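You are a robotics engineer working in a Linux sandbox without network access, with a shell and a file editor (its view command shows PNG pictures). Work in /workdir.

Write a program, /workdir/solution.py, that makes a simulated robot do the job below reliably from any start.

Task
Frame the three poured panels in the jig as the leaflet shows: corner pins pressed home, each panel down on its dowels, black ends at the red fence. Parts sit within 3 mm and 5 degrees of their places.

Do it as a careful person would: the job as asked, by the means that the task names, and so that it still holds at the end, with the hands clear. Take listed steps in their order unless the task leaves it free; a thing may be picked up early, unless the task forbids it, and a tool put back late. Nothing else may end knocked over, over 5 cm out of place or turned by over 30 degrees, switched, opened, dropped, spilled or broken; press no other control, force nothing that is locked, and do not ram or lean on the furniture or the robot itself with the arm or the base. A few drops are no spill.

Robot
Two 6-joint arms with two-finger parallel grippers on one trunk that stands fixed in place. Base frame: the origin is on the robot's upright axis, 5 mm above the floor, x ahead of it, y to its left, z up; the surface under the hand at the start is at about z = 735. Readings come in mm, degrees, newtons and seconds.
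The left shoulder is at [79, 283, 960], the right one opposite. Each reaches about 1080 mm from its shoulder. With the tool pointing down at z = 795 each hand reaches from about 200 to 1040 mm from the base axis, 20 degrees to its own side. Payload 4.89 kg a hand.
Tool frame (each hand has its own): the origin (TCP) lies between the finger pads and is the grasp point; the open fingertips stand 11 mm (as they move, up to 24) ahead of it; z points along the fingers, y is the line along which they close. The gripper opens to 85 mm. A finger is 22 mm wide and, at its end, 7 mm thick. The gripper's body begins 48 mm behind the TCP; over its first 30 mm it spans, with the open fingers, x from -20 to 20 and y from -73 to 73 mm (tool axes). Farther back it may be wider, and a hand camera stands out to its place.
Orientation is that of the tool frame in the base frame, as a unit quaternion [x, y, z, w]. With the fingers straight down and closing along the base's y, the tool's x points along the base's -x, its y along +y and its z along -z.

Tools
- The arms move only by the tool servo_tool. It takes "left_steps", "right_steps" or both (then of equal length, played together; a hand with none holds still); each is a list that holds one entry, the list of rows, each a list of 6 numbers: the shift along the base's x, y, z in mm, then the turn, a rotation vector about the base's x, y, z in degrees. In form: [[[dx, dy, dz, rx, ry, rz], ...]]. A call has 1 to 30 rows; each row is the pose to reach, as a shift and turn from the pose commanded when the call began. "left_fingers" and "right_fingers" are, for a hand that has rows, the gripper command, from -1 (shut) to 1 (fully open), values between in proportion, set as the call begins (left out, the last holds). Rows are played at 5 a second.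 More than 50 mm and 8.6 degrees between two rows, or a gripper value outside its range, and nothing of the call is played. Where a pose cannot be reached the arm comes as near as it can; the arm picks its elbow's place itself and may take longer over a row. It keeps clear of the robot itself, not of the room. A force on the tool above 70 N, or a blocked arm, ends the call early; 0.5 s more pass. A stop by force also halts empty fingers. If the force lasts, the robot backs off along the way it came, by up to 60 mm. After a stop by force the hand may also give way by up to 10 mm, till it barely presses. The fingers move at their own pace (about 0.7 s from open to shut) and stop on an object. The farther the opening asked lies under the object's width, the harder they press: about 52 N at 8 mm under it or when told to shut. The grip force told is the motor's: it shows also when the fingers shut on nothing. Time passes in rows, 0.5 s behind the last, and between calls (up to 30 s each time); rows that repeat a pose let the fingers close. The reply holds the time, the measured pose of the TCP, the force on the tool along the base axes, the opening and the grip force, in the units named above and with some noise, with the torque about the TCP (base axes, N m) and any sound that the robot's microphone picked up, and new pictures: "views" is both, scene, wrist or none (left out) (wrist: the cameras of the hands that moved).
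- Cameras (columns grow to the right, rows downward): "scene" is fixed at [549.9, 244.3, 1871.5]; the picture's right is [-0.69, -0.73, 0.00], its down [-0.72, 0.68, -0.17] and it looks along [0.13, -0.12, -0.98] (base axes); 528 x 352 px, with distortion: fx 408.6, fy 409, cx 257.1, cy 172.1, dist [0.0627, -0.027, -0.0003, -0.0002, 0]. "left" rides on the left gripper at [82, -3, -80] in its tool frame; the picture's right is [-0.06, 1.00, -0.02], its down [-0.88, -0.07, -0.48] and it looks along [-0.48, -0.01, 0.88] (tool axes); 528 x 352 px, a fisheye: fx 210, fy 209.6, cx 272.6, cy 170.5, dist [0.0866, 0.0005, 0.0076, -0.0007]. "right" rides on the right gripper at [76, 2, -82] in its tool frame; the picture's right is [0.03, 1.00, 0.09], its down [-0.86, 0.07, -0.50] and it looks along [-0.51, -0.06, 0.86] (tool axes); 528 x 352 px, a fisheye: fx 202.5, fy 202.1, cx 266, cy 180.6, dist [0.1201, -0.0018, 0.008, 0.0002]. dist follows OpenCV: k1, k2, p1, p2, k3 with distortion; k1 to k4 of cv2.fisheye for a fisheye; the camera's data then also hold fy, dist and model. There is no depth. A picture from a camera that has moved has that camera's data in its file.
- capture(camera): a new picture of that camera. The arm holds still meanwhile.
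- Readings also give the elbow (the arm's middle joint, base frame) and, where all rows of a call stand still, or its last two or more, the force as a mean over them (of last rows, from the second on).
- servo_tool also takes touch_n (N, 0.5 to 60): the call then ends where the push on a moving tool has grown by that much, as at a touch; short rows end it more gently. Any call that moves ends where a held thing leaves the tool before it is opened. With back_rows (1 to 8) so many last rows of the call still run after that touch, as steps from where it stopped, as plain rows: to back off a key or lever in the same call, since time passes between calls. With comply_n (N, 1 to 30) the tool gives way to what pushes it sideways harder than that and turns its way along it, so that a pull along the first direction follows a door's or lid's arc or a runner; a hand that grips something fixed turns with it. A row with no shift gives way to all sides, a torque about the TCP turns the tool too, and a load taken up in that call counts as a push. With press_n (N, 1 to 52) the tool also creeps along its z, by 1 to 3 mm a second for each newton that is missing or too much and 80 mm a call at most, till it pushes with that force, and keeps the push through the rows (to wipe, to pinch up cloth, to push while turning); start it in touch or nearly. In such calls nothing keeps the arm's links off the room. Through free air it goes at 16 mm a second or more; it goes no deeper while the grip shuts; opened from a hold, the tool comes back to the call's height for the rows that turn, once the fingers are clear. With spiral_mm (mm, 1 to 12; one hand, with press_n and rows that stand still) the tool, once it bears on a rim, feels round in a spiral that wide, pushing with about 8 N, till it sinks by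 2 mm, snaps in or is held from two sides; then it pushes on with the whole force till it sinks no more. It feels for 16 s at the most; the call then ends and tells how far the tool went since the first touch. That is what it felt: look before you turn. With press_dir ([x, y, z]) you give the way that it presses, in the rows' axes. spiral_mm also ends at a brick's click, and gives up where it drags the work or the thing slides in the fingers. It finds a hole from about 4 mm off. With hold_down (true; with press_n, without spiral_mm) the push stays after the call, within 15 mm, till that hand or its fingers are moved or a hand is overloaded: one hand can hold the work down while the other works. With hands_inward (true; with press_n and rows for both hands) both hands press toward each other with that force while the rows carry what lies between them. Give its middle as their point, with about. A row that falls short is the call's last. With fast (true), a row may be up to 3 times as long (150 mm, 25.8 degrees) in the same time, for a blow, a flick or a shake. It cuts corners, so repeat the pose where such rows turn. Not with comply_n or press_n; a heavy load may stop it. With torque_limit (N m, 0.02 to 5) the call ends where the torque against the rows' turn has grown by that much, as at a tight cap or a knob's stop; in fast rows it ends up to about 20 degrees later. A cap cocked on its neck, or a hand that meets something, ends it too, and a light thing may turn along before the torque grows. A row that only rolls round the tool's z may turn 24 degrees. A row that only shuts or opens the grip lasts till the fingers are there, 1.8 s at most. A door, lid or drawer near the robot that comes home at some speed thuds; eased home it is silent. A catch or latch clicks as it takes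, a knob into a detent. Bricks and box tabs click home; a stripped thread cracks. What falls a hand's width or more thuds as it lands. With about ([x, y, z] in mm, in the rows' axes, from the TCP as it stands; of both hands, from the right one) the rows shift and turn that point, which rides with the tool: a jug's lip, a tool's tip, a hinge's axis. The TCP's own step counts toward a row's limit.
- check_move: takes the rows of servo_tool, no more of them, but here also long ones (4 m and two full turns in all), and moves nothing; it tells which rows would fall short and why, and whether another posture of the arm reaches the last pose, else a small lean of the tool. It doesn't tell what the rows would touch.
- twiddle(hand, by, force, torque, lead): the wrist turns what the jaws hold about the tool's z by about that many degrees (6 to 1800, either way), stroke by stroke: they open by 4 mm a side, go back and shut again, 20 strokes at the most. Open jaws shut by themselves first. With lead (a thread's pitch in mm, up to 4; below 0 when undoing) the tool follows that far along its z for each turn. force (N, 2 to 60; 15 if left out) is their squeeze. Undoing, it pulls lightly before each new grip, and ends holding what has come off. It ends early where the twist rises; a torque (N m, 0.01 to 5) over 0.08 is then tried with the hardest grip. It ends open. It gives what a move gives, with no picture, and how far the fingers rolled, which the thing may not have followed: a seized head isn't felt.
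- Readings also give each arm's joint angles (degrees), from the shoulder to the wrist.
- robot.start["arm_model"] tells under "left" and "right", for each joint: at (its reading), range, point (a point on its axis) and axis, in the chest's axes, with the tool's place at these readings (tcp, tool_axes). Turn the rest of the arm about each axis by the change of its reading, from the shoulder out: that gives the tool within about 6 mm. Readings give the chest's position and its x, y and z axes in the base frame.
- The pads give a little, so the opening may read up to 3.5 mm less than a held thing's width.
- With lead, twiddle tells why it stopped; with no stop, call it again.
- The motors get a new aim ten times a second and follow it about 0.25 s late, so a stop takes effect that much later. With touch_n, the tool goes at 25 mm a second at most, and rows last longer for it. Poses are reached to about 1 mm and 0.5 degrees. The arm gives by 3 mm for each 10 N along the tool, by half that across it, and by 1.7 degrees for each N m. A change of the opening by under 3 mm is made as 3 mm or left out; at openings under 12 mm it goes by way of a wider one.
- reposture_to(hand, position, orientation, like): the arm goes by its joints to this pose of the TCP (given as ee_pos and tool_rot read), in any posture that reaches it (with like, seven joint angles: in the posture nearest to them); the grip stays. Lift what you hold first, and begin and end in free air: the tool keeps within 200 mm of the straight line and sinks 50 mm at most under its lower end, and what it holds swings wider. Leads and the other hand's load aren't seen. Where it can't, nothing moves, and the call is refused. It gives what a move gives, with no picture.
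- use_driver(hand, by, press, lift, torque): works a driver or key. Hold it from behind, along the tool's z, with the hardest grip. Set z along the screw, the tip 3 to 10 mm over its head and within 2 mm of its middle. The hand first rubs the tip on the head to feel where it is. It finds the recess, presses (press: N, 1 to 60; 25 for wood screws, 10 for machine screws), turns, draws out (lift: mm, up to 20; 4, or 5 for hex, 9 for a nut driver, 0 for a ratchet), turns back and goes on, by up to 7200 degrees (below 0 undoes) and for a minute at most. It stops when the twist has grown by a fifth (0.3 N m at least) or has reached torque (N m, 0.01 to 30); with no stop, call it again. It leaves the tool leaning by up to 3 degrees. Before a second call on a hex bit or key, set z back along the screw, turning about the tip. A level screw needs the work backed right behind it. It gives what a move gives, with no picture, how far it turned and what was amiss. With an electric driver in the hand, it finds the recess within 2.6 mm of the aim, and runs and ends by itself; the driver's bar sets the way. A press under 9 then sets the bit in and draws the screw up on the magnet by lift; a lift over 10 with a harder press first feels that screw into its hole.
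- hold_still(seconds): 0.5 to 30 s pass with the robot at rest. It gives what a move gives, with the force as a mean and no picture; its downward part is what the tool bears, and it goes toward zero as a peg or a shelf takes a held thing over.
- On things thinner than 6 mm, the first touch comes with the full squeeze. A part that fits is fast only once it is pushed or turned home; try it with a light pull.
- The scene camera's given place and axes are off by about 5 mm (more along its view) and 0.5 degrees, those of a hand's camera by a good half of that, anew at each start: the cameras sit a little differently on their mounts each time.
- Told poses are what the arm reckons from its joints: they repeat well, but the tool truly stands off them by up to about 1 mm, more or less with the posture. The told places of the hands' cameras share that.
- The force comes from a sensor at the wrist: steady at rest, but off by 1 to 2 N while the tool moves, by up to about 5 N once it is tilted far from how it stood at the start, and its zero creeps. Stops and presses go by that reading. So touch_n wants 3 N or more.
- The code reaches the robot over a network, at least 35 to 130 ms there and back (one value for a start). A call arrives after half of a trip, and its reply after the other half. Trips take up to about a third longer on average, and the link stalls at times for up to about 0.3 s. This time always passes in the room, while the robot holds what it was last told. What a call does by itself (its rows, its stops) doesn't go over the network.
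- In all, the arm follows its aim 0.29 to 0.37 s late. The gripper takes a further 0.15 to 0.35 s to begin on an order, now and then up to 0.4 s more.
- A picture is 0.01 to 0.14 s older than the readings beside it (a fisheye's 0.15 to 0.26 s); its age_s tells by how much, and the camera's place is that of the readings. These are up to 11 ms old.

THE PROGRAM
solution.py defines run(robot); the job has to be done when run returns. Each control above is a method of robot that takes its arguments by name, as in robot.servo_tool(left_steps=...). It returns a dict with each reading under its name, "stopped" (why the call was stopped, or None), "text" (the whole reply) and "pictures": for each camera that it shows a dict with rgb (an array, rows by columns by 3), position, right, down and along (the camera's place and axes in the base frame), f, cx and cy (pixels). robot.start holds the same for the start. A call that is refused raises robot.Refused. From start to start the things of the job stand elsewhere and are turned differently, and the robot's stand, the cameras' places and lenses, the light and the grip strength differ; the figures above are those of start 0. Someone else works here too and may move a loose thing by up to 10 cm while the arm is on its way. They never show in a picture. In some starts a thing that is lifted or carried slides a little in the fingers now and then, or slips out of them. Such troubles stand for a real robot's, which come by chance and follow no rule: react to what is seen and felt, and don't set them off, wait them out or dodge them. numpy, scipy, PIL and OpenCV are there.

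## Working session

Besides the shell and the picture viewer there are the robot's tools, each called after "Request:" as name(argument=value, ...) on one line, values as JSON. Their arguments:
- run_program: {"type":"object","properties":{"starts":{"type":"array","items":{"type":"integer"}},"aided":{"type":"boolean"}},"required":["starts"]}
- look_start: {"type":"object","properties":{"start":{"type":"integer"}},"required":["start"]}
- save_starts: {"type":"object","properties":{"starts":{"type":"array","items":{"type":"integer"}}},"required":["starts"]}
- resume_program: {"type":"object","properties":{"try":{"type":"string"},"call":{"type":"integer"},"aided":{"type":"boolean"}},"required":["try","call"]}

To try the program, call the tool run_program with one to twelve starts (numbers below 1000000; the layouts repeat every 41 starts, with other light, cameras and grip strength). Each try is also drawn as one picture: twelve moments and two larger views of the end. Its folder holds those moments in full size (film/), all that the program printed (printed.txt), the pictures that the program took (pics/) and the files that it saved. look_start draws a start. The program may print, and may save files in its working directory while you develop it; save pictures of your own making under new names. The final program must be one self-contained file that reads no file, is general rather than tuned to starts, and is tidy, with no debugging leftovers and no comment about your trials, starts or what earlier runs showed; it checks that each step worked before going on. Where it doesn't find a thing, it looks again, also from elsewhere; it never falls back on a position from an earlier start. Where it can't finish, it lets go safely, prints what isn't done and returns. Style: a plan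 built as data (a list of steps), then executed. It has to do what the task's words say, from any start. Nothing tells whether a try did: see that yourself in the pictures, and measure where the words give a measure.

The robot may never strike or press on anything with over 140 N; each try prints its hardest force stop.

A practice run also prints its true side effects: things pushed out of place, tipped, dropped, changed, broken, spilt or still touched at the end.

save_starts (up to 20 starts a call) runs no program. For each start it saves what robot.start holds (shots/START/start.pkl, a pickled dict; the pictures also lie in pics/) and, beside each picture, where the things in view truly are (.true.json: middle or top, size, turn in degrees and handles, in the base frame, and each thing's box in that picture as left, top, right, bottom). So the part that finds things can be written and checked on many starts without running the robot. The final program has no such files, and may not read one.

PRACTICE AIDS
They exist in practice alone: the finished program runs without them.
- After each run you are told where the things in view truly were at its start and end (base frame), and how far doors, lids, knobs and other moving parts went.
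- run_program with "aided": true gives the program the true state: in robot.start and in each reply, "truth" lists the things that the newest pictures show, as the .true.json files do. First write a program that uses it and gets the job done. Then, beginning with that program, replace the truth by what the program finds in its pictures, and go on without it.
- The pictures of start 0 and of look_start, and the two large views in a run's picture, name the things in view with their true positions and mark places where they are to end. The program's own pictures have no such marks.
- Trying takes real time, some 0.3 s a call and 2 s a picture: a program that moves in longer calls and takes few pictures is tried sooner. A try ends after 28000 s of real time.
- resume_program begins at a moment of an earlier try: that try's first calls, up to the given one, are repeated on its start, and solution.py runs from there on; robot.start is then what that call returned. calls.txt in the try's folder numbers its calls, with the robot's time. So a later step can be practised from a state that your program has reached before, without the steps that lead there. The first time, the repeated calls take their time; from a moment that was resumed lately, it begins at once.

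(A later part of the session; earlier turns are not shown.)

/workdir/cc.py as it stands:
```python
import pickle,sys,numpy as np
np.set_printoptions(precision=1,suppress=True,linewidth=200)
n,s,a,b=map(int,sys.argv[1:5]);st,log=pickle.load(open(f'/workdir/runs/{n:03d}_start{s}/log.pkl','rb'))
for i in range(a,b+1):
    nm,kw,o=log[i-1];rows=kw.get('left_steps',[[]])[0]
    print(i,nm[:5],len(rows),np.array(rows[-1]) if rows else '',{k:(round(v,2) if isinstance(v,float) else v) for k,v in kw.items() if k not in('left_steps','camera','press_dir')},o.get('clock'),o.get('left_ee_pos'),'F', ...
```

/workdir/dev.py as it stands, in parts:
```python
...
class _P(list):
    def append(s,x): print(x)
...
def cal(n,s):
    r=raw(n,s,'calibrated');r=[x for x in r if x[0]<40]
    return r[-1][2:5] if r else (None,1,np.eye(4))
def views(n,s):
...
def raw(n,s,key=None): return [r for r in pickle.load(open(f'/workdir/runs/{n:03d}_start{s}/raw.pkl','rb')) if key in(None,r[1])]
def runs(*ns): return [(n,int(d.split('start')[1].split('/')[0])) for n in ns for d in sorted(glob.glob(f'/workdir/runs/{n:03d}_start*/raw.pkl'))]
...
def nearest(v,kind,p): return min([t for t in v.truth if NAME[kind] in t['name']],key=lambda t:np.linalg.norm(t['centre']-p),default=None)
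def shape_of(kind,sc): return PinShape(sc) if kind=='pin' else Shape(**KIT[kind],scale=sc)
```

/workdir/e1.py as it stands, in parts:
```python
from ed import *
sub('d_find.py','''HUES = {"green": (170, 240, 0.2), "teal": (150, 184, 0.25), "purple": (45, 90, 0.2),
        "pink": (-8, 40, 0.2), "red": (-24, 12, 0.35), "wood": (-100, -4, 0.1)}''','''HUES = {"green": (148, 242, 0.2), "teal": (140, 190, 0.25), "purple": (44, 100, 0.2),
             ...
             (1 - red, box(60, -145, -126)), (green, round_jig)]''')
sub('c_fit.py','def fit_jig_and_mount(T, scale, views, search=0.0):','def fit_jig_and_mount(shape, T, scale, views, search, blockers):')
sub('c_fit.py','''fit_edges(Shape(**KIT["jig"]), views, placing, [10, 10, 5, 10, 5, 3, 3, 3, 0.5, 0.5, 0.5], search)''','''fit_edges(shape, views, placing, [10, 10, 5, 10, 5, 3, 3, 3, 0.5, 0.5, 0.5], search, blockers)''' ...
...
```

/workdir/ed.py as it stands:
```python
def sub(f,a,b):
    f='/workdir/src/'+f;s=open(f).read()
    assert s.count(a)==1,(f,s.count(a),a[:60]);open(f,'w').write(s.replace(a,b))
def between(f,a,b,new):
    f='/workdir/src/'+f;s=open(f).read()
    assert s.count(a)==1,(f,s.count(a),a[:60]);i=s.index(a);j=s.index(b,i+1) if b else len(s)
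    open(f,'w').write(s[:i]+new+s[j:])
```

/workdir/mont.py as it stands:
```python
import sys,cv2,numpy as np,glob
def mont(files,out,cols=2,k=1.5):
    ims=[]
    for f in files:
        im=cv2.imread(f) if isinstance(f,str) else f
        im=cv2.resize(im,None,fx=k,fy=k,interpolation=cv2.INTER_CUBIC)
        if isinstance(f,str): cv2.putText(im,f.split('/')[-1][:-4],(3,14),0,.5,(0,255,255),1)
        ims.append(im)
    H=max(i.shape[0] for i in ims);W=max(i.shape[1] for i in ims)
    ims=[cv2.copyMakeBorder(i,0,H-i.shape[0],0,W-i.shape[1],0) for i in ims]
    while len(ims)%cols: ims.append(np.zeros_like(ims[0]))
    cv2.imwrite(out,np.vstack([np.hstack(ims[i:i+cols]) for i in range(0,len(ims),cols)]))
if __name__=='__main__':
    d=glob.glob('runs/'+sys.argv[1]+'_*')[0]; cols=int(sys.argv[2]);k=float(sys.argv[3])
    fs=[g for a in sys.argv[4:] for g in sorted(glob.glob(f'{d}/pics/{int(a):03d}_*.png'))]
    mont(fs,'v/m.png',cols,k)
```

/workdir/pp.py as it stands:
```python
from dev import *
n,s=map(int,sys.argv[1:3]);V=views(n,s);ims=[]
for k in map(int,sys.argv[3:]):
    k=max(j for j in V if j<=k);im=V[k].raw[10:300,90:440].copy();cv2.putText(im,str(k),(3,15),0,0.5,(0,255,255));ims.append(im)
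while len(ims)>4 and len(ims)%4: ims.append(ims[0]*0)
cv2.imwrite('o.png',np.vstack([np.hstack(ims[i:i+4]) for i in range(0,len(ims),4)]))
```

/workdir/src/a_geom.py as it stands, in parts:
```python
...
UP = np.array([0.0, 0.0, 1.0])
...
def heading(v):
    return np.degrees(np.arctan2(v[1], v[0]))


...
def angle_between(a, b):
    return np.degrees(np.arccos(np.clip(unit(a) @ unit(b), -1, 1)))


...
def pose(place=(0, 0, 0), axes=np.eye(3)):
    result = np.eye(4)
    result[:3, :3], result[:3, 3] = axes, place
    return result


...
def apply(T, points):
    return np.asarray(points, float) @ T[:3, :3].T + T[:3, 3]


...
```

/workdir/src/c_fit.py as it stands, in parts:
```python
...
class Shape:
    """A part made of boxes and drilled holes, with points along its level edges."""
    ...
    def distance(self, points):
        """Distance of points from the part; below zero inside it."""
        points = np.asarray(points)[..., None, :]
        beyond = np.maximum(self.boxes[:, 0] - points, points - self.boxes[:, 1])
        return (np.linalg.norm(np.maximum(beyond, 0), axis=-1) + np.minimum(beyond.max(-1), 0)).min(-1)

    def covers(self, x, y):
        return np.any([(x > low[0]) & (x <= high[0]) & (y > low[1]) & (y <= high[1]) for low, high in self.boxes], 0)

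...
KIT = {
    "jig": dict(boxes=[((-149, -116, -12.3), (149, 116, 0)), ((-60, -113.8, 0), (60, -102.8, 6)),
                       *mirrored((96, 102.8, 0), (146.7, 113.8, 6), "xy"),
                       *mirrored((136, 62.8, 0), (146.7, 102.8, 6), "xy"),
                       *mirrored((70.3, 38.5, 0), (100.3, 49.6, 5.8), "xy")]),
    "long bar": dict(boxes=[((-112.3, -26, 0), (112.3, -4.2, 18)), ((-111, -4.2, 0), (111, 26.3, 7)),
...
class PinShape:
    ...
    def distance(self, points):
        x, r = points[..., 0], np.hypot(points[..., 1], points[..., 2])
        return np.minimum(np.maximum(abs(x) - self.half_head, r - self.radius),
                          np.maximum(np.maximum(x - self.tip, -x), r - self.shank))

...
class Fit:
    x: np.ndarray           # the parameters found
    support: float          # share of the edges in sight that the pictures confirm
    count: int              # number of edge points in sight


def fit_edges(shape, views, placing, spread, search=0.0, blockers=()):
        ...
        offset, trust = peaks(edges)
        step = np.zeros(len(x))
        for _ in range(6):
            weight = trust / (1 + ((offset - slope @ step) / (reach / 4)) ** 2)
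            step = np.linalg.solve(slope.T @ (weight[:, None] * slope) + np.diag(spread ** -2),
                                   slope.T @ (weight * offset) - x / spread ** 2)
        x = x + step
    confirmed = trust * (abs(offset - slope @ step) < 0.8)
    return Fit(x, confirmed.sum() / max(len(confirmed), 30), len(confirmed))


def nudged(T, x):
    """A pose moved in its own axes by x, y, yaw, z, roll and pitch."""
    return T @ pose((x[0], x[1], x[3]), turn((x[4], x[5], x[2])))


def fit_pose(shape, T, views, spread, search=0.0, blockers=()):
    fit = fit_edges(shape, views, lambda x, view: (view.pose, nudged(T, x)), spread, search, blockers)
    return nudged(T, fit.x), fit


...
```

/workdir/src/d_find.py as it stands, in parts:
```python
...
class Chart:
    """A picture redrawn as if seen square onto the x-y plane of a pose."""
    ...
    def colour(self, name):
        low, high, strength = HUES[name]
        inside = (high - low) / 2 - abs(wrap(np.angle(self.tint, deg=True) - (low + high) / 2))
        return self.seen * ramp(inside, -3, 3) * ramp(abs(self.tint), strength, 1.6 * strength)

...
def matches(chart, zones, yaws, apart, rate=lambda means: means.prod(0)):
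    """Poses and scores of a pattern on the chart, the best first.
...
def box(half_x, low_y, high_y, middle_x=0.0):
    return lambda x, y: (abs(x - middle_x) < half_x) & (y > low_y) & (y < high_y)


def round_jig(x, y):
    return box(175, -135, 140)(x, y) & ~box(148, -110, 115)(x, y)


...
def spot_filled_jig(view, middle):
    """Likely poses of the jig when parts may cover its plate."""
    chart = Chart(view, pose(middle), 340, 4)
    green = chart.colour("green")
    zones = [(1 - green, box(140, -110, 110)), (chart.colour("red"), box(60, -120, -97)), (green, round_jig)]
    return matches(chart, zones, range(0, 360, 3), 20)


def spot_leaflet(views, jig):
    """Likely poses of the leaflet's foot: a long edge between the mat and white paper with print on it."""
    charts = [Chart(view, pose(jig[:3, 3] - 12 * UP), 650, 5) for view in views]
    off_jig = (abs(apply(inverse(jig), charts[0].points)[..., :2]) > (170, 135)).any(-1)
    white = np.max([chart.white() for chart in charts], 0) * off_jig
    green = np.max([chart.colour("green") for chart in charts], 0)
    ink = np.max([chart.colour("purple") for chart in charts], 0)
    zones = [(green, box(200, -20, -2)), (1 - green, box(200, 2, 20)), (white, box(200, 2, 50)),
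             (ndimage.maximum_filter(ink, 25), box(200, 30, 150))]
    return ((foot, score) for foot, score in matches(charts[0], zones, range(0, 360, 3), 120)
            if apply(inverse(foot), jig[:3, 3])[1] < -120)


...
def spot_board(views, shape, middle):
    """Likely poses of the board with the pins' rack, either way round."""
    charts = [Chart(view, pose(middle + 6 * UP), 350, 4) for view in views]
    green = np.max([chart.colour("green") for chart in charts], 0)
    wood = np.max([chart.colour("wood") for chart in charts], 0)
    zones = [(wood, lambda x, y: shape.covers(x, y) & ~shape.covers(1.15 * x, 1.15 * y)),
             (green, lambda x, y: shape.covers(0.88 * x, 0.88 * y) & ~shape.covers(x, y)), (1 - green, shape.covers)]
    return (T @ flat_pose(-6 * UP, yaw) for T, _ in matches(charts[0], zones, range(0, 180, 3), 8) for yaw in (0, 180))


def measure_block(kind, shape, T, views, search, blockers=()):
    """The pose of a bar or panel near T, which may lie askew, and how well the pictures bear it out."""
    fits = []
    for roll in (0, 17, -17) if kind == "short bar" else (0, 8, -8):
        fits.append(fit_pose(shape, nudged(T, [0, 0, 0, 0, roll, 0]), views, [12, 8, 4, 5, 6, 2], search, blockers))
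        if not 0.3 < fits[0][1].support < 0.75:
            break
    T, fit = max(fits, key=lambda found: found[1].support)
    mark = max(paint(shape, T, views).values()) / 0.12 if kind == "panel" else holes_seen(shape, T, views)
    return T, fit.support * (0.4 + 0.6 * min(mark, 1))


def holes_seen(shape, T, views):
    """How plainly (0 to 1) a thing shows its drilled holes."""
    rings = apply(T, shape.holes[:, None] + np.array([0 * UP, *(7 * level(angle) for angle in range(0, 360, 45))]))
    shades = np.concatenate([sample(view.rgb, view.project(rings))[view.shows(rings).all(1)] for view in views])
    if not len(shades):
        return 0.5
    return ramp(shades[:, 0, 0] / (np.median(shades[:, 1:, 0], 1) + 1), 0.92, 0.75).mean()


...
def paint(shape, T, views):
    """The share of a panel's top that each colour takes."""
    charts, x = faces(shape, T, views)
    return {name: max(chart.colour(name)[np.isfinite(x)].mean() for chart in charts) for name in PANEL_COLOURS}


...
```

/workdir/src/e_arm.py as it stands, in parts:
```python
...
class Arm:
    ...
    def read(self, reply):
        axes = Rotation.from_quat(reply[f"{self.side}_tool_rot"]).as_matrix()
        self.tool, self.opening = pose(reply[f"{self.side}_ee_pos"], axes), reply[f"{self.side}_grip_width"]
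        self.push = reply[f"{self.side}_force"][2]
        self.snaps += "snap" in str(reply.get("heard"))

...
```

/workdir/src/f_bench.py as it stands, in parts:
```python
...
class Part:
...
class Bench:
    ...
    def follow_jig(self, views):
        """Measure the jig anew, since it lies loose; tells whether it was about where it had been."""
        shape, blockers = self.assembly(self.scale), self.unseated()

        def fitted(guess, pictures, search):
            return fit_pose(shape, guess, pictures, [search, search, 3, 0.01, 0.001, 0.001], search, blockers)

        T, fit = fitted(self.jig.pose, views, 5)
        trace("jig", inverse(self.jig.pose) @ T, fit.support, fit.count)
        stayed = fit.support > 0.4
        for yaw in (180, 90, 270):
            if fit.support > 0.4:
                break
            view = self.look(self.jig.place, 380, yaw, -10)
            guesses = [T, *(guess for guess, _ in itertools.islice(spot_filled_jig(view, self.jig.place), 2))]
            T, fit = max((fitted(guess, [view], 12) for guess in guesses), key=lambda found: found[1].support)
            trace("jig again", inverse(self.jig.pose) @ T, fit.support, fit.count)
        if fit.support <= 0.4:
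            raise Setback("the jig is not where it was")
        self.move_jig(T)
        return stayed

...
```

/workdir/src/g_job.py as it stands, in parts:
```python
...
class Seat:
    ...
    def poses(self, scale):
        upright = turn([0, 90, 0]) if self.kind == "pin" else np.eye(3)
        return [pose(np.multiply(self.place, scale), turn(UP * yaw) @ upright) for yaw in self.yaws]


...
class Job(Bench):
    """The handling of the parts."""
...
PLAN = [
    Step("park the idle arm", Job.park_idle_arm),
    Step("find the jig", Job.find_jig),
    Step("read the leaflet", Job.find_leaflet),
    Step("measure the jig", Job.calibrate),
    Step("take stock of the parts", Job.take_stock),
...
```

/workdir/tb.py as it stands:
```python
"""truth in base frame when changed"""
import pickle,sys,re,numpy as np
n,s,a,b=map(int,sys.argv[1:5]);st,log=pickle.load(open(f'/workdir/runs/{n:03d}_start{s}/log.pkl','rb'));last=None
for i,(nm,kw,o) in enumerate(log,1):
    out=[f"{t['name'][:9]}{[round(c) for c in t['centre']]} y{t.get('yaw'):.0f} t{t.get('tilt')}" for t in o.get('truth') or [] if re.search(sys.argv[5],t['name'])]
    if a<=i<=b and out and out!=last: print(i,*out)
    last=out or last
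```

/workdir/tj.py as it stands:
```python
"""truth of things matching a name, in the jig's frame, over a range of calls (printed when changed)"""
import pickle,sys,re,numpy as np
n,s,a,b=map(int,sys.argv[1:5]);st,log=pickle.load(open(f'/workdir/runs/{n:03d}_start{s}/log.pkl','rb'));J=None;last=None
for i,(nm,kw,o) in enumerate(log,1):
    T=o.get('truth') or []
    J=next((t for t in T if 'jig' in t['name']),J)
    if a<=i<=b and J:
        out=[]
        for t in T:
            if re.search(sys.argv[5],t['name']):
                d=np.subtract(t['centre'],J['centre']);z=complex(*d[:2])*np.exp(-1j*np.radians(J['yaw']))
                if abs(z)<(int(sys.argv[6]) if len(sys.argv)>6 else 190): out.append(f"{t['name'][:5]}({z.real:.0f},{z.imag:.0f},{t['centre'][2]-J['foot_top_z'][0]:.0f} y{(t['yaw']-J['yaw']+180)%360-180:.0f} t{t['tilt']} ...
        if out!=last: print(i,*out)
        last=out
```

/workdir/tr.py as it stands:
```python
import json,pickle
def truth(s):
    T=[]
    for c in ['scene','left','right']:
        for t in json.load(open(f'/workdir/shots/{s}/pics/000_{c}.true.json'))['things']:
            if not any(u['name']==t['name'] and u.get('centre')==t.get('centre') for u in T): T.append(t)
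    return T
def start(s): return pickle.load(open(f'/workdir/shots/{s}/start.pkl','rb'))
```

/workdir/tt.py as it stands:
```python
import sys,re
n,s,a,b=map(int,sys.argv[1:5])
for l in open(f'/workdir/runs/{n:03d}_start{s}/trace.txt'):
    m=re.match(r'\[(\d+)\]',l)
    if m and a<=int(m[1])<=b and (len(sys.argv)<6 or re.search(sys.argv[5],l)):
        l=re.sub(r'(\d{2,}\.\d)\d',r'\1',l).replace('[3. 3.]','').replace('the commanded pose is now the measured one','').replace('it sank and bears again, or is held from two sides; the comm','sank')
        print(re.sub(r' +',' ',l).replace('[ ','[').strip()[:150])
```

```bash
cd /workdir && python3 tt.py 18 591 40 145 'lowered|pressed|slid|spiral|insp|SETB|pick|in hand|examined'; python3 tj.py 18 591 50 145 long; python3 cc.py 18 591 54 59; python3 tb.py 18 422 0 540 jig
```

```text
[46] examined long bar [904.8 305.5 745.0 141.7 -0.01 0.31] 0.896
[46] pick long bar [29.4 -14.1 34.0 0. -10. 180. ] 1.0 True
[53] in hand [-0.13 -0.01 -0.15 -0.05 0.05 0. ] [0.65]
[55] lowered 2.84 [0.29 -0.38 -2.83 -0.03 -0.64 -0.23]
[56] pressed 0.94
[65] inspected [-0.74 -0. 2.67 -0.07 1.28 -0.51] [0.78, 0.41, 0.78, 0.77, 0.77, 0.77]
[65] SETBACK the long bar is not down in its seat
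[72] examined long bar [695.0 162.5 753.2 -143.7 1.25 -0.61] 0.778
[72] pick long bar [29.4 -14.1 34.0 0. -10. 180. ] 1.0 True
[79] in hand [-0.16 0.1 -0.09 0.11 0.02 0. ] [0.63]
[81] lowered 1.885 [0.12 -0.1 -1.89 -0.09 -0.82 -0.14]
[82] pressed 1.785
[91] inspected [-0.65 -0.52 2.46 -0.04 1.23 -0.39] [0.77, 0.44, 0.77, 0.77, 0.78, 0.77]
[91] SETBACK the long bar is not down in its seat
[98] examined long bar [694.7 162.9 753.3 -143.7 1.31 -0.62] 0.788
[98] pick long bar [29.4 -14.1 34.0 0. -10. 180. ] 1.0 True
[105] in hand [0.45 0.05 -0.25 0.15 0.06 0. ] [0.61]
[107] lowered 1.694 [-0.3 -0.27 -1.77 -0.11 -0.69 0.05]
[108] pressed 1.594
[117] inspected [-1.12 -0.68 2.52 0.03 1.19 -0.47] [0.78, 0.44, 0.78, 0.78, 0.79, 0.78]
[117] SETBACK the long bar is not down in its seat
[124] examined long bar [694.8 163.1 753.5 -143.6 1.21 -0.59] 0.787
[124] pick long bar [29.4 -14.1 34.0 0. -10. 180. ] 1.0 True
[131] in hand [-0.41 0.16 -0.13 0.1 0.06 0. ] [0.55]
[133] lowered 0.247 [0.52 -0.24 -0.16 0.03 0.08 -0.21]
[134] pressed 0.247
[143] inspected [0.51 -0.07 -0.29 -0.14 -0.01 -0.3 ] [0.89, 0.38, 0.89, 0.35, 0.89, 0.88]
50
52 long (-0,-72,34 y0 t0)
54 long (-0,-72,32 y0 t0)
55 long (-1,-71,23 y0 t1)
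56 long (-1,-71,22 y0 t1)
57 long (0,-71,23 y0 t1)
58 long (-0,-72,22 y0 t1)
78 long (0,-71,33 y0 t0)
80 long (-0,-72,31 y0 t0)
81 long (-1,-71,22 y0 t1)
83 long (-0,-72,23 y0 t1)
84 long (-0,-72,22 y0 t1)
104 long (0,-71,34 y0 t0)
106 long (-0,-72,31 y0 t1)
107 long (-1,-71,22 y0 t1)
108 long (-2,-71,22 y0 t1)
109 long (-0,-72,23 y0 t1)
110 long (-0,-72,22 y0 t1)
130 long (0,-71,33 y0 t0)
132 long (0,-71,31 y0 t0)
133 long (1,-71,19 y0 t0)
135 long (1,-71,20 y0 t1)
136 long (1,-71,19 y0 t0)
54 servo 1 [-0.1 -0.3 -2.1  0.   0.1  0.1] {} 88.0 [662.6, 156.0, 796.0] F [0.3, -0.7, -0.2] M [0.13, 0.08, 0.02] 20.4   
55 servo 10 [ -0.1  -0.1 -14.6   0.    0.    0. ] {'touch_n': 3.5} 90.3 [662.7, 155.6, 787.4] F [0.1, 0.1, 0.4] M [0.17, -0.01, -0.02] 20.4  stopped in row 9 (left hand): the force on the tool changed by as much 
56 servo 4 [0. 0. 0. 0. 0. 0.] {'press_n': 10} 91.9 [663.1, 155.9, 785.5] F [-0.4, 2.1, 8.0] M [0.29, -0.24, -0.02] 20.4   
57 servo 1 [ 0.   0.   3.8 -0.   0.  -0. ] {} 92.8 [662.5, 155.5, 786.3] F [-0.5, -0.7, 1.8] M [0.34, -0.22, -0.01] 20.4   
58 servo 1 [0. 0. 0. 0. 0. 0.] {'left_fingers': -0.33} 94.1 [662.7, 155.7, 786.0] F [0.3, -0.7, 0.1] M [0.13, 0.04, -0.02] 29.2   
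59 servo 2 [ 0.  0. 24.  0. -0. -0.] {} 95.2 [662.4, 155.7, 809.9] F [0.1, -0.3, -0.1] M [0.06, 0.02, -0.02] 29.2   
1 framing j[721, 31, 743] y-122 t0
27 framing j[692, 77, 743] y-121 t0
111 framing j[690, 77, 743] y-121 t0
```

```bash
cd /workdir && cat > t14.py <<'E'
from dev import *
kind=sys.argv[1]
for n,s in runs(*map(int,sys.argv[2:])):
    out=[];cur=None
    for r in raw(n,s):
        if r[1]=='_aim': cur=[] if r[2]==kind else None
        if cur is None: continue
        if r[1]=='lowered': cur.append(f'L{r[2]:.1f}')
        if r[1]=='slid': cur.append(f'sl{r[2]:.1f}')
        if r[1]=='spiralled': cur.append(f'S{r[2]:.1f}')
        if r[1]=='pressed': cur.append(f'P{r[2]:.1f}')
        if r[1]=='inspected': out.append(' '.join(cur)+(f' BAD{r[2][2,3]:.1f}' if r[2][2,3]>1.2 else ''));cur=None
    print(n,s,' | '.join(out))
E
python3 t14.py 'long bar' 13 17 18;  python3 t14.py 'short bar' 17 18
```

```text
17 19 L6.3 sl1.7 P1.2 | L5.7 sl0.4 P0.2
17 20 L8.8 sl1.7 P1.6 | L8.5 sl8.8 S-0.0 P-0.0
17 22 L7.7 sl7.2 S0.1 P0.1 | L6.1 sl1.0 P0.8
17 27 L6.6 sl1.0 P0.9 | L5.5 sl0.6 P0.5
18 208 
18 250 L5.6 sl0.3 P0.2 | L6.8 sl6.5 S0.8 P0.8
18 294 L7.2 sl1.0 P0.9 | L5.3 sl-0.4 P-0.4
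18 338 L8.9 sl8.2 S-0.3 P-0.3 | L6.2 sl6.4 S-0.1 P-0.1
18 380 L5.9 sl0.2 P0.2 | L6.0 sl1.1 P0.9
18 422 L6.6 sl0.9 P0.8 | L7.2 sl3.6 S1.2 P1.2
18 465 L7.4 sl8.1 S-0.3 P-0.3 | L13.0 sl9.5 S0.2 P0.2
18 507 L8.6 sl7.9 S-0.1 P-0.1 | L8.0 sl7.7 S-0.6 P-0.6
18 549 L5.8 sl0.6 P0.0 | L8.1 sl8.2 S-0.1 P-0.1
18 591 L7.6 sl7.6 S-0.5 P-0.5
18 633 L7.6 sl7.3 S-0.2 P-0.2 | L5.7 sl0.2 P0.1
18 679 L9.7 sl9.5 S0.2 P0.2 | L7.1 sl1.1 P0.8Traceback (most recent call last):
  File "/workdir/t14.py", line 12, in <module>
    if r[1]=='inspected': out.append(' '.join(cur)+(f' BAD{r[2][2,3]:.1f}' if r[2][2,3]>1.2 else ''));cur=None
                                                                              ~~~~^^^^^
IndexError: too many indices for array: array is 1-dimensional, but 2 were indexed
```

```bash
cd /workdir && python3 t14.py 'long bar' 17 18;  python3 t14.py 'panel' 17 18; python3 tt.py 18 338 425 700 'lowered|pressed|spiral|insp|SETB|pick|in hand|examined|found|grip' | head -60
```

```text
17 19 L4.9 P-0.1 | L-0.1 P-0.1
17 20 L4.5 P1.5 BAD2.4 | L0.3 P0.3 | L1.9 P-0.1
17 22 L1.3 P1.2 | L2.1 P2.0 BAD3.4 | L0.7 P0.5
17 27 L0.0 P-0.2 | L11.8 S1.9 P1.9
18 208 
18 250 L3.2 P-0.1 | L6.9 S0.3 P0.3
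18 294 L-0.3 P-0.4 | L1.8 P1.5 BAD3.0 | L0.2 P0.1
18 338 L-0.4 P-0.5 | L-0.4 P-0.4
18 380 L-0.8 P-0.8 | L-0.7 P-1.1
18 422 L0.7 P0.6 | L6.1 S1.1 P1.1
18 465 L-0.3 P-0.5 | L3.4 S-0.3 P-0.3
18 507 L4.4 P1.6 BAD2.6 | L4.8 P1.9 BAD2.9 | L-0.3 P-0.4 | L-0.4 P-0.5
18 549 L0.2 P-0.3 | L4.1 P-0.3
18 591 L2.8 P0.9 BAD2.7 | L1.9 P1.8 BAD2.5 | L1.7 P1.6 BAD2.5 | L0.2 P0.2 | L-0.2 P-0.3
18 633 L0.8 P0.6 | L4.7 P0.6
18 679 L10.7 S-0.5 P-0.5 | L5.8 S-0.6 P-0.6
17 19 L7.5 P0.5 | L6.7 P0.2 | L-0.4 P-0.6
17 20 L0.2 P-0.0 | L-0.6 P-0.7 | L-1.1 P-1.2
17 22 L0.6 P0.3 | L5.9 P-0.7 | L6.3 P0.1
17 27 L0.3 P0.2 | L2.6 P2.5 | L-0.2 P-0.5
18 208 
18 250 L6.5 P-0.3 | L5.9 P-0.1 | L-0.4 P-0.4
18 294 L1.0 P0.8 | L0.9 P0.7 | L1.1 P1.0
18 338 L5.9 P-0.4 | L-0.3 P-0.4 | L8.3 P2.3 BAD2.6 | L9.2 P2.7 BAD2.6 | L9.1 P2.7 | L6.2 P0.3 | L8.3 P2.7 BAD3.1 | L10.1 S-1.7 P-1.7
18 380 L-0.2 P-0.3 | L-0.7 P-0.9 | L-0.1 P-0.3
18 422 L-2.0 P-1.8 | L5.1 P-1.3 | L-0.8 P-0.8
18 465 L6.7 P0.7 | L0.9 P0.8 | L2.0 P1.4
18 507 L-0.0 P-0.2 | L4.1 P-1.9 | L0.2 P-0.0
18 549 L-1.0 P-1.0 | L-0.2 P-0.6 | L-0.0 P-0.1
18 591 
18 633 L0.1 P-0.2 | L1.2 P0.7 | L-0.7 P-0.8
18 679 L0.4 P0.1 | L5.5 P-0.9 | L-1.4 P-1.4
[429] inspected [-0.36 0.2 -0.6 -0.02 -0.03 -0.52] [0.85, 0.39, 0.84, 0.85, 0.85, 0.56]
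[435] examined panel pink [688.1 122.1 751.8 2.29 0.07 -0.22] 0.922 [0.03 1.69]
[435] pick panel [2.81 -0. 28.3 180. -10. 180. ] 1.0 True
[439] gripped 47.5 47.62
[441] SETBACK stopped in row 5 (left hand): the held thing left the tool;
[451] found panel pink [686.7 122.9 752.1 2.72 -0.35 -1.06] 0.946 [0.03 1.54]
[457] examined panel pink [687.1 122.5 751.7 2.48 0.19 -0.43] 0.935 [0.03 1.54]
[457] pick panel [2.81 -0. 28.3 180. -10. 180. ] 1.0 True
[461] gripped 47.5 47.62
[464] in hand [-0.7 0.59 -0.75 -0.14 -0.02 -0.01] [0.86, 0.86, 0.6]
[466] lowered -0.276 [-0.32 -0.22 0.22 0.27 -0.02 0.1 ]
[467] pressed -0.376
[476] inspected [0.13 -0.07 -0.18 -0.01 -0.03 -0.35] [0.93, 0.44, 0.92, 0.93, 0.92, 0.93]
[482] examined panel purple [683.9 33.5 751.0 -2.33 0.41 -0.67] 0.54 [0.05 1.15]
[482] pick panel [2.81 -0. 28.3 180. -10. 180. ] 1.0 True
[486] gripped 47.5 47.62
[489] in hand [-2.82 1.2 -0.62 -0.33 -0.04 -0.01] [0.59, 0.38, 0.36]
[491] lowered 8.335 [1.17 0.04 -8.26 0.27 -0.07 -0.39]
[492] pressed 2.335
[501] inspected [0.45 -0.58 2.58 -2.54 1.59 -1.07] [0.37, 0.26, 0.37, 0.35, 0.27, 0.3]
[501] SETBACK the panel is not down in its seat
[508] examined panel purple [598.2 391.6 766.8 -18.5 3.04 2.61] 0.369 [0.05 0.93]
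[532] found panel purple [557.9 401.7 764.2 159.6 -4.18 7.63] 0.622 [0.71 0.74]
[538] examined panel purple [566.4 400.3 765.7 -21.0 10.8 -0.25] 0.621 [0.25 0.71]
[538] pick panel [2.81 -0. 28.3 180. -10. 180. ] 1.0 True
[542] gripped 47.5 47.62
[545] in hand [4.05 0.7 0.23 -0.23 0.02 -0.01] [0.57, 0.29, 0.18]
[547] lowered 9.219 [1.61 0.1 -9.08 -0.05 0.14 0.14]
[548] pressed 2.719
[557] inspected [1.63 1.73 2.59 0.56 5.12 -0.43] [0.63, 0.46, 0.65, 0.46, 0.53, 0.5]
[557] SETBACK the panel is not down in its seat
[564] examined panel purple [598.6 388.1 766.0 -20.8 5.97 -0.51] 0.628 [0.25 0.71]
[564] pick panel [2.81 -0. 28.3 180. -10. 180. ] 1.0 True
[568] gripped 48.0 47.62
[571] in hand [1.86 0.95 -0.59 -0.23 -0.02 -0.01] [0.45, 0.28, 0.3]
[573] lowered 9.078 [1.55 -0.03 -8.94 0.14 0.51 -0.26]
[574] pressed 2.678
[583] inspected [4.68 1.3 -1.53 0.77 7.62 0.15] [0.54, 0.3, 0.41, 0.36, 0.29, 0.35]
[583] SETBACK the panel is not down in its seat
[590] examined panel purple [599.4 387.1 760.8 -20.9 9.03 -0.29] 0.551 [0.25 0.71]
[590] pick panel [2.81 -0. 28.3 180. -10. 180. ] 1.0 True
[594] gripped 48.0 47.62
[597] in hand [2.22 1.01 -0.65 -0.28 -0.03 -0.01] [0.63, 0.4, 0.32]
[599] lowered 6.154 [0.66 0.07 -6.13 0.06 0.33 0.04]
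[600] pressed 0.254
[609] inspected [2.78 2.05 -1.16 2.86 2.99 1.07] [0.37, 0.29, 0.36, 0.31, 0.27, 0.29]
[609] SETBACK the panel is not down in its seat
[616] examined panel purple [596.2 385.3 765.9 -23.6 2.94 -3.06] 0.361 [0.25 0.71]
[622] found panel purple [569.2 400.9 763.9 -21.8 4.15 2.5 ] 0.47 [0.62 0.63]
[628] examined panel purple [567.3 399.9 765.6 -21.0 10.6 -0.42] 0.658 [0.28 0.63]
[628] pick panel [2.81 -0. 28.3 180. -10. 180. ] 1.0 True
[632] gripped 48.0 47.62
[635] in hand [3.09 0.85 0.04 -0.27 0.01 -0.01] [0.6, 0.28, 0.17]
[637] lowered 8.32 [0.86 -0.1 -8.27 -0.02 0.01 0.12]
[638] pressed 2.72
[647] inspected [2.07 2.01 3.09 0.27 4.74 0.64] [0.56, 0.48, 0.57, 0.45, 0.53, 0.42]
[647] SETBACK the panel is not down in its seat
[654] examined panel purple [599.5 388.9 766.2 -21. 5.28 0.67] 0.564 [0.28 0.63]
[654] pick panel [2.81 -0. 28.3 180. -10. 180. ] 1.0 True
[658] gripped 47.5 47.62
```

```bash
cd /workdir && python3 tb.py 18 338 478 700 purple | head -40 | cut -c1-60 | paste - - ; python3 pp.py 18 338 479 482 489 498 501 504 507 538
```

```text
488 purple po[543, 409, 788] y-111 t1	490 purple po[546, 408, 785] y-111 t1
491 purple po[546, 408, 783] y-111 t1	492 purple po[547, 408, 781] y-111 t5
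493 purple po[547, 408, 781] y-111 t4	494 purple po[547, 408, 778] y-111 t11
495 purple po[548, 408, 778] y-111 t11	542 purple po[547, 408, 778] y-111 t11
544 purple po[570, 398, 787] y-112 t0	546 purple po[567, 400, 785] y-111 t0
547 purple po[567, 400, 782] y-111 t2	548 purple po[567, 400, 778] y-111 t6
550 purple po[567, 401, 778] y-111 t6	568 purple po[567, 400, 778] y-111 t6
570 purple po[559, 402, 786] y-112 t0	572 purple po[558, 404, 784] y-112 t1
573 purple po[558, 404, 783] y-112 t1	574 purple po[558, 403, 779] y-112 t5
575 purple po[557, 404, 779] y-112 t5	576 purple po[558, 403, 777] y-111 t10
596 purple po[548, 406, 787] y-112 t1	598 purple po[547, 407, 784] y-111 t1
599 purple po[547, 407, 782] y-111 t4	600 purple po[547, 408, 779] y-111 t7
601 purple po[547, 408, 780] y-111 t7	602 purple po[547, 408, 778] y-111 t11
634 purple po[570, 398, 786] y-112 t1	635 purple po[570, 398, 787] y-112 t1
636 purple po[567, 401, 784] y-112 t1	637 purple po[567, 400, 782] y-111 t2
638 purple po[567, 401, 778] y-111 t6	640 purple po[568, 401, 778] y-111 t6
660 purple po[558, 403, 787] y-111 t1	662 purple po[558, 410, 784] y-111 t1
663 purple po[558, 410, 783] y-111 t1	664 purple po[558, 410, 780] y-111 t4
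666 purple po[559, 408, 777] y-110 t10	
```

View /workdir/o.png

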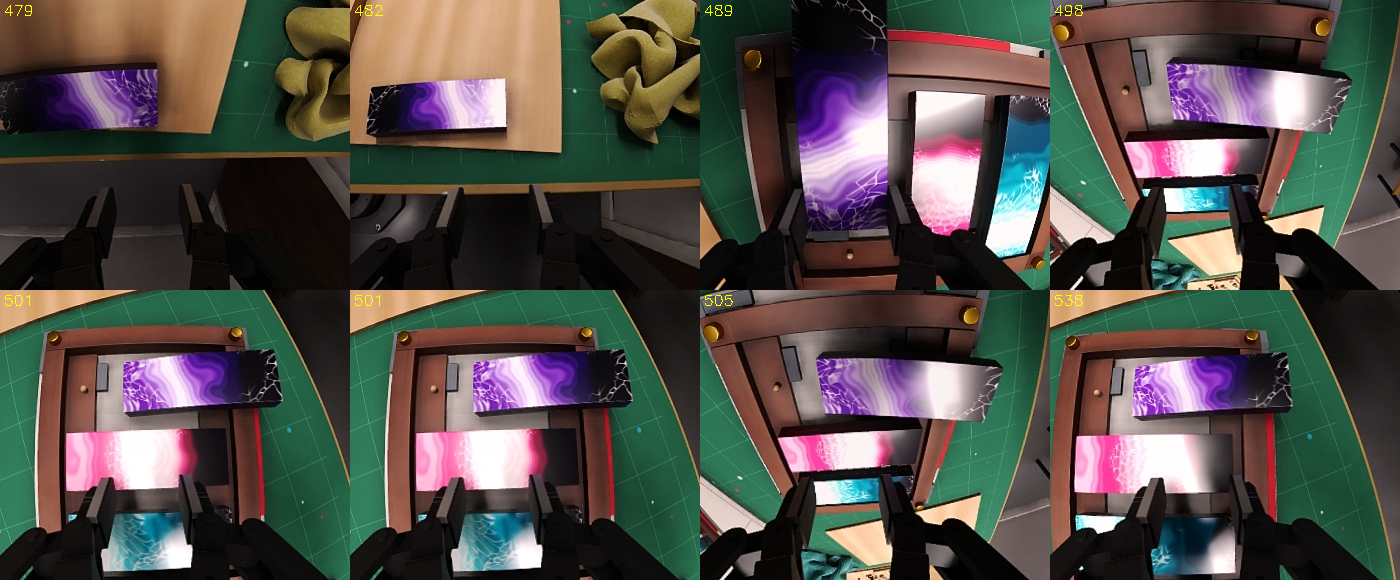

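```bash
cd /workdir && python3 - <<'E'
from ed import *
sub('c_fit.py','''    count: int              # number of edge points in sight
''','''    ends: float             # the same for the edges that fix the first parameter: the place along a part
''')
sub('c_fit.py','''    return Fit(x, confirmed.sum() / max(len(confirmed), 30), len(confirmed))
''','''    telling = abs(slope[:, 0]) > abs(slope[:, 1])
    return Fit(x, confirmed.sum() / max(len(confirmed), 30), confirmed[telling].sum() / max(telling.sum(), 5))
''')
import re
s=open('src/f_bench.py').read().replace('fit.count','fit.ends');open('src/f_bench.py','w').write(s)
E
cat > t15.py <<'E'
from dev import *
# ends support for right and wrong panel fits
good=[];bad=[]
for n,s in runs(17,18):
    R=raw(n,s,'examined');R=[r for r in R if r[2]=='panel']
    if not R: continue
    V=views(n,s);sc=cal(n,s)[1];sh=shape_of('panel',sc)
    for r in R:
        ks=sorted(k for k in V if k<=r[0])[-2:];vs=[V[k] for k in ks]
        T,f=fit_pose(sh,r[4],vs,[12,8,4,5,6,2],0)
        if r[5]>0.7: good.append((round(f.support,2),round(f.ends,2)))
        else: print(n,s,r[0],round(f.support,2),round(f.ends,2))
        if r[5]>0.7:
          for dx in (-35,-18,18,35):
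            T,f=fit_pose(sh,nudged(r[4],[dx,0,0,0,0,0]),vs,[12,8,4,5,6,2],(10,5,5))
            if np.linalg.norm(T[:3,3]-r[4][:3,3])>3: bad.append((f.support,f.ends))
good=np.array(good);bad=np.array(bad)
print('good',len(good),np.percentile(good,[0,5,50],axis=0).T);print('bad',len(bad),np.percentile(bad,[50,90,97,100],axis=0).T)
E
time python3 t15.py
```

```text
18 338 482 0.54 0.21
18 338 508 0.37 0.47
18 338 538 0.63 0.31
18 338 564 0.62 0.62
18 338 590 0.55 0.52
18 338 616 0.35 0.54
18 338 628 0.65 0.41
18 338 654 0.53 0.62
18 338 685 0.36 0.5
good 46 [[0.72 0.77 0.9 ]
 [0.57 0.77 0.91]]
bad 184 [[0.62 0.74 0.78 0.8 ]
 [0.17 0.3  0.39 0.61]]
real	0m24.632s
user	0m30.737s
sys	0m1.871s
```

```bash
cd /workdir && python3 - <<'E'
from ed import *
sub('c_fit.py','''the place along a part
''','''the place along a part

    @property
    def score(self):
        return 0.6 * self.support + 0.4 * self.ends
''')
between('d_find.py','def measure_block(','def holes_seen','''def measure_block(kind, shape, T, views, search, blockers=()):
    """The pose of a bar or panel near T, which may lie askew or farther along, and how well it is borne out."""
    def best(guesses, *known):
        fits = [fit_pose(shape, guess, views, [12, 8, 4, 5, 6, 3], search, blockers) for guess in guesses]
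        return max([*known, *fits], key=lambda found: found[1].score)

    roll = 17 if kind == "short bar" else 8
    askew = [nudged(T, [0, 0, 0, 0, angle, 0]) for angle in (roll, -roll)]
    T, fit = best([T])
    if fit.support > 0.3 and fit.score < 0.75:
        T, fit = best(askew, (T, fit))
    for _ in range(2):
        if fit.support > 0.3 and fit.score < 0.75 and kind == "panel":
            T, fit = best([T @ pose((x, 0, 0)) for x in range(-48, 49, 16)], (T, fit))
    mark = max(paint(shape, T, views).values()) / 0.12 if kind == "panel" else holes_seen(shape, T, views)
    return T, (fit.score if kind == "panel" else fit.support) * (0.4 + 0.6 * min(mark, 1))


''')
E
cat > t16.py <<'E'
from dev import *
n,s=18,338;V=views(n,s);sc=cal(n,s)[1];sh=shape_of('panel',sc)
I=raw(n,s,'_inspect')[-1];bl=[Part('jig',shape_of('jig',sc),I[4])]+[Part(k,shape_of(k,sc),T) for k,T in I[5]]
for r in raw(n,s,'examined'):
    if r[0]<480: continue
    ks=sorted(k for k in V if k<=r[0])[-2:];vs=[V[k] for k in ks];t=time.time()
    T,q=measure_block('panel',sh,r[4],vs,(10,5,5),bl)
    tru=[t for t in vs[-1].truth if 'purple' in t['name']][0]
    print(r[0],round(q,2),apply(T,(0,0,9*sc))-tru['centre'],round(angle_between(T[:3,2],UP),1),tru['tilt'],round(time.time()-t,1))
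E
python3 t16.py
```

```text
482 0.88 [ 0.22 -0.37 -0.08] 0.7 0 0.5
508 0.74 [-0.89 -0.23  0.07] 10.9 11 0.7
538 0.87 [-0.69 -0.22  0.61] 11.1 11 0.5
564 0.82 [-0.07 -0.76  0.09] 5.6 6 0.4
590 0.69 [-0.73  0.29 -0.08] 9.5 10 0.7
616 0.73 [ 0.07 -0.48  0.23] 10.8 11 0.7
628 0.85 [ 0.28 -0.26  0.52] 11.0 11 0.5
654 0.71 [ 0.28 -0.3   0.01] 5.5 6 0.7
685 0.48 [19.65 -4.45 -6.56] 5.4 10 0.7
```

```bash
cd /workdir && python3 tt.py 18 208 0 50; grep -h calibrated runs/018_*/trace.txt | sed 's/  */ /g' | cut -c1-170; python3 pp.py 18 208 16 19 22 25
```

```text
[0] STEP park the idle arm
[4] STEP find the jig
[7] jig [733.3 27. 746.9 -130.1 -0. -0.03] 0.482 1.12
[7] STEP read the leaflet
[10] foot [928.3 -183. 734.9 -117. 0. 0. ] 0.801
[13] leaflet ('purple', 'pink', 'teal') 0.355 0.002
[13] leaflet foot [932.4 -174.9 734.9 -117. 0. 0. ]
[13] STEP measure the jig
[28] calibrated [737.4 30.6 761.7 -129.9 -0. -0.03] 1.068 [0.98 -0.1 3.61 -0.05 0.15 -0.56] 0.411 left
[28] SETBACK the jig could not be measured
[29] STEP measure the jig
[44] calibrated [737.4 30.7 762.7 -129.8 -0. -0.03] 1.072 [1.36 0.38 1.95 -0.19 0.16 -0.59] 0.412 left
[44] SETBACK the jig could not be measured
[45] real 66.58 cpu 8.358
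[28] calibrated [ 737.45 30.64 761.75 -129.99 -0. -0.03] 1.068 [ 0.98 -0.1 3.61 -0.05 0.15 -0.56] 0.411 left
[44] calibrated [ 737.49 30.72 762.74 -129.85 -0. -0.03] 1.072 [ 1.36 0.38 1.95 -0.19 0.16 -0.59] 0.412 left
[28] calibrated [ 746.32 31.72 749.25 -149.25 -0.03 -0.06] 0.956 [-0.09 0.94 -0.77 0.03 -0.05 0.06] 0.904 left
[28] calibrated [707.93 153.01 746.37 -47.78 -0.01 0.01] 1.045 [ 1.25 1.92 -3.74 0.08 0.33 -0.22] 0.935 left
[28] calibrated [ 611.03 447.52 757.34 -111.2 -0.01 -0.02] 0.952 [ 4.59 1.73 -1.01 -0.46 0.21 -0.33] 0.941 left
[28] calibrated [ 722.89 65.4 753.74 -129.44 -0. -0.03] 0.956 [ 3.45 1.96 -0.46 -0.16 0.01 -0.1 ] 0.949 left
[28] calibrated [ 720.32 31.37 745.38 -121.87 0.02 -0.02] 0.945 [ 0.88 -2.39 -1.73 -0.27 -0.05 -0.18] 0.78 left
[28] calibrated [736.03 48.83 746.83 -51.91 0.04 -0.02] 0.973 [ 0.12 0.45 -6.05 0.04 -0. 0.08] 0.915 left
[28] calibrated [536.29 369.33 752.33 -95.91 -0.01 -0.02] 1.011 [ 1.62 -0.56 -7.66 0.06 -0.05 -0.24] 0.939 left
[463] calibrated [537.64 369.74 752.48 -95.97 -0.01 -0.02] 1.014 [-1.29 -1.79 -7.38 0.02 0.06 -0.19] 0.766 right
[28] calibrated [426.87 519.12 751.42 -99.39 0.01 0.02] 0.953 [ 1.9 3.24 -2.62 -0.19 -0.01 -0.08] 0.924 left
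[28] calibrated [ 736.8 104.88 750.4 -143.71 -0.02 -0.09] 0.936 [ 0.27 2.98 -4.3 0.1 0.05 -0.36] 0.903 left
[28] calibrated [455.36 452.25 748.16 -84.92 0.01 -0.02] 0.936 [ 3.89 -2.43 2.6 -0.09 0.21 -0.19] 0.931 left
[28] calibrated [ 674.99 -63.68 750.22 -137.1 0.01 0.03] 1.049 [ 1.02 0.02 4.16 -0.09 0. -0.39] 0.935 left
[245] calibrated [ 674.3 -62.72 749.93 -137.18 0.01 0.03] 1.051 [ 0.82 -1.67 -1.85 0.06 0.02 -0.49] 0.866 right
[294] calibrated [ 674.49 -62.73 750.54 -137.01 0.01 0.03] 1.051 [ 1.14 0.55 4.22 -0.29 0.07 -0.19] 0.817 left
```

View /workdir/o.png

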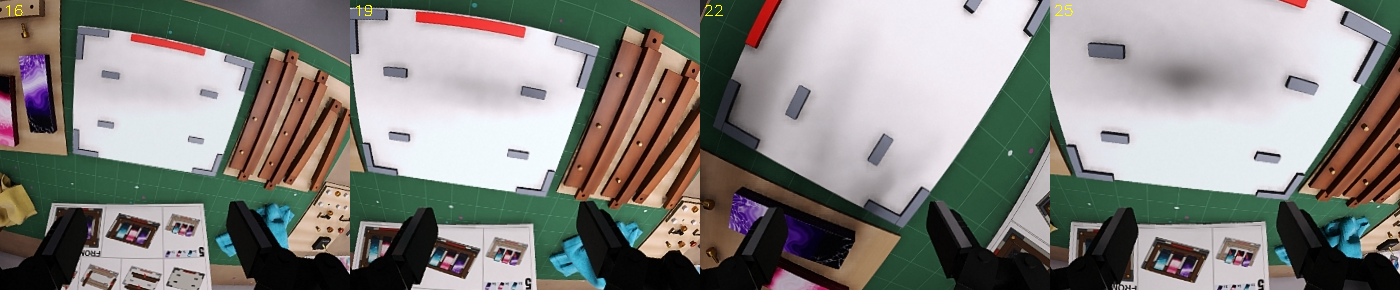

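```bash
cd /workdir && cat > t17.py <<'E'
from dev import *
n,s=18,591;V=views(n,s);sc=cal(n,s)[1];J=cal(n,s)[0]
for r in raw(n,s,'jig again')[:6]:
    v=V[max(k for k in V if k<=r[0])]
    print(r[0],[(np.round(g[:2,3]).tolist(),round(heading(g[:3,0])),round(float(q),2)) for g,q in itertools.islice(spot_filled_jig(v,J[:3,3]),4)])
E
python3 t17.py; python3 pp.py 18 591 215 218 221
```

```text
215 [([553.0, -67.0], 27, 0.08), ([573.0, -67.0], 18, 0.08), ([593.0, -67.0], 9, 0.08), ([613.0, -67.0], 0, 0.08)]
218 [([597.0, -47.0], -30, 0.08), ([585.0, -63.0], -24, 0.07), ([613.0, -59.0], -36, 0.06), ([513.0, -79.0], 51, 0.06)]
221 [([909.0, -35.0], 60, 0.03), ([917.0, -15.0], 48, 0.03), ([901.0, -55.0], 69, 0.03), ([905.0, -83.0], 84, 0.02)]
245 [([553.0, -67.0], 27, 0.08), ([573.0, -67.0], 18, 0.08), ([593.0, -67.0], 9, 0.08), ([613.0, -67.0], 0, 0.08)]
248 [([601.0, -51.0], -30, 0.09), ([585.0, -63.0], -24, 0.07), ([509.0, -87.0], 51, 0.07), ([585.0, -39.0], -27, 0.06)]
251 [([905.0, -35.0], 60, 0.03), ([917.0, -15.0], 51, 0.03), ([901.0, -55.0], 69, 0.03), ([921.0, -79.0], 96, 0.02)]
```

View /workdir/o.png

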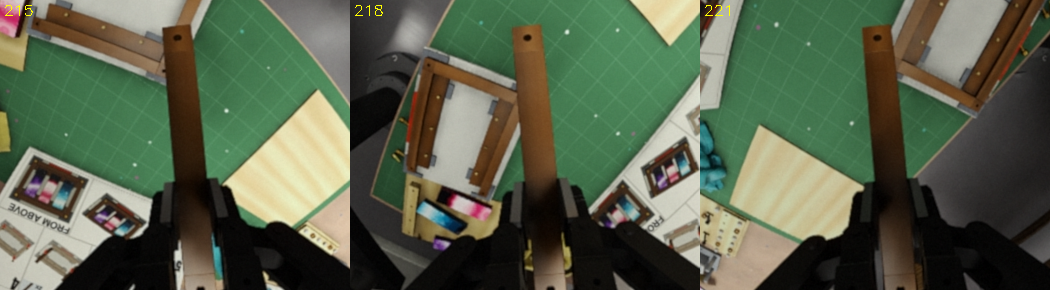

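```bash
cd /workdir && python3 - <<'E'
from ed import *
between('d_find.py','def round_jig(','def spot_leaflet','''def band(shape, inner, outer):
    """The zone between a shape's outline at two magnifications."""
    return lambda x, y: shape.covers(x / outer, y / outer) & ~shape.covers(x / inner, y / inner)


def spot_jig(views, middle, half):
    """Likely poses of the empty jig: a white plate with a red fence along one side."""
    charts = [Chart(view, pose(middle), half, 5) for view in views]
    white = np.max([chart.white() for chart in charts], 0)
    red = np.max([chart.colour("red") for chart in charts], 0)
    green = np.max([chart.colour("green") for chart in charts], 0)
    zones = [(white, box(135, -95, 105)), (white, box(135, -95, 105)), (red, box(60, -120, -97)),
             (1 - red, box(60, -145, -126)), (green, band(Shape(**KIT["jig"]), 1, 1.18))]
    return matches(charts[0], zones, range(0, 360, 5), 100)


def spot_moved_jig(view, shape, T):
    """Likely poses of the jig, with whatever parts it holds, after it was pushed away from this pose."""
    def uncovered(x, y):
        return shape.covers(x, y) & (shape.distance(np.stack([x, y, np.full_like(x, 12)], -1)) > 0)

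    chart = Chart(view, T, 380, 4)
    green = chart.colour("green")
    bare = chart.seen * (1 - green) * (1 - chart.colour("wood"))
    zones = [(bare, uncovered), (1 - green, band(shape, 0.88, 1)), (green, band(shape, 1, 1.12))]
    return matches(chart, zones, range(-45, 46, 3), 15)


''')
sub('d_find.py','''    zones = [(wood, lambda x, y: shape.covers(x, y) & ~shape.covers(1.15 * x, 1.15 * y)),
             (green, lambda x, y: shape.covers(0.88 * x, 0.88 * y) & ~shape.covers(x, y)), (1 - green, shape.covers)]
''','''    zones = [(wood, band(shape, 0.87, 1)), (green, band(shape, 1, 1.136)), (1 - green, shape.covers)]
''')
E
cat > t17.py <<'E'
from dev import *
for n,s in ((18,591),(18,422),(18,338)):
  V=views(n,s);sc=cal(n,s)[1];J=cal(n,s)[0]
  for r in raw(n,s,'jig again')[:3]:
    v=V[max(k for k in V if k<=r[0])]
    seats=[st.arguments[0] for st in PLAN if st.action is Job.fill][:{591:3,422:0,338:8}[s]]
    members=[(KIT['jig'],pose())]+[(KIT[x.kind],x.poses(1.0)[0]) for x in seats if x.kind in KIT]
    sh=Shape(*([apply(T, item) for sizes, T in members for item in sizes.get(key, ())] for key in ("boxes", "holes")), sc)
    tj=nearest(v,'jig',J[:3,3])
    print(s,r[0],tj['centre'],tj['yaw'],[(np.round(g[:2,3]).tolist(),round(heading(g[:3,0])),round(float(q),2),round(fit_pose(sh,g,[v],[12,12,3,.01,.001,.001],12)[1].support,2)) for g,q in itertools.islice(spot_moved_jig(v,sh,J),3)])
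E
python3 t17.py | sed 's/np.float64//g'
```

```text
591 215 [584.0, 19.0, 747.0] -120.0 [([700.0, 405.0], -141, 0.12, (0.09)), ([710.0, 418.0], -141, 0.11, (0.09)), ([692.0, 389.0], -135, 0.11, (0.09))]
591 218 [584.0, 19.0, 747.0] -120.0 [([584.0, 22.0], -120, 0.22, (0.7)), ([571.0, 13.0], -132, 0.16, (0.7)), ([410.0, 178.0], -132, 0.15, (0.11))]
591 221 [584.0, 19.0, 747.0] -120.0 [([512.0, 242.0], -147, 0.15, (0.06)), ([509.0, 260.0], -141, 0.14, (0.05)), ([434.0, 200.0], -132, 0.14, (0.07))]
422 56 [692.0, 77.0, 743.0] -121.0 [([689.0, 79.0], -122, 0.43, (0.84)), ([702.0, 71.0], -122, 0.31, (0.84)), ([677.0, 91.0], -131, 0.29, (0.84))]
338 678 [618.0, 453.0, 754.0] -111.0 [([618.0, 454.0], -111, 0.67, (0.72)), ([603.0, 459.0], -111, 0.32, (0.72)), ([633.0, 448.0], -111, 0.32, (0.72))]
```

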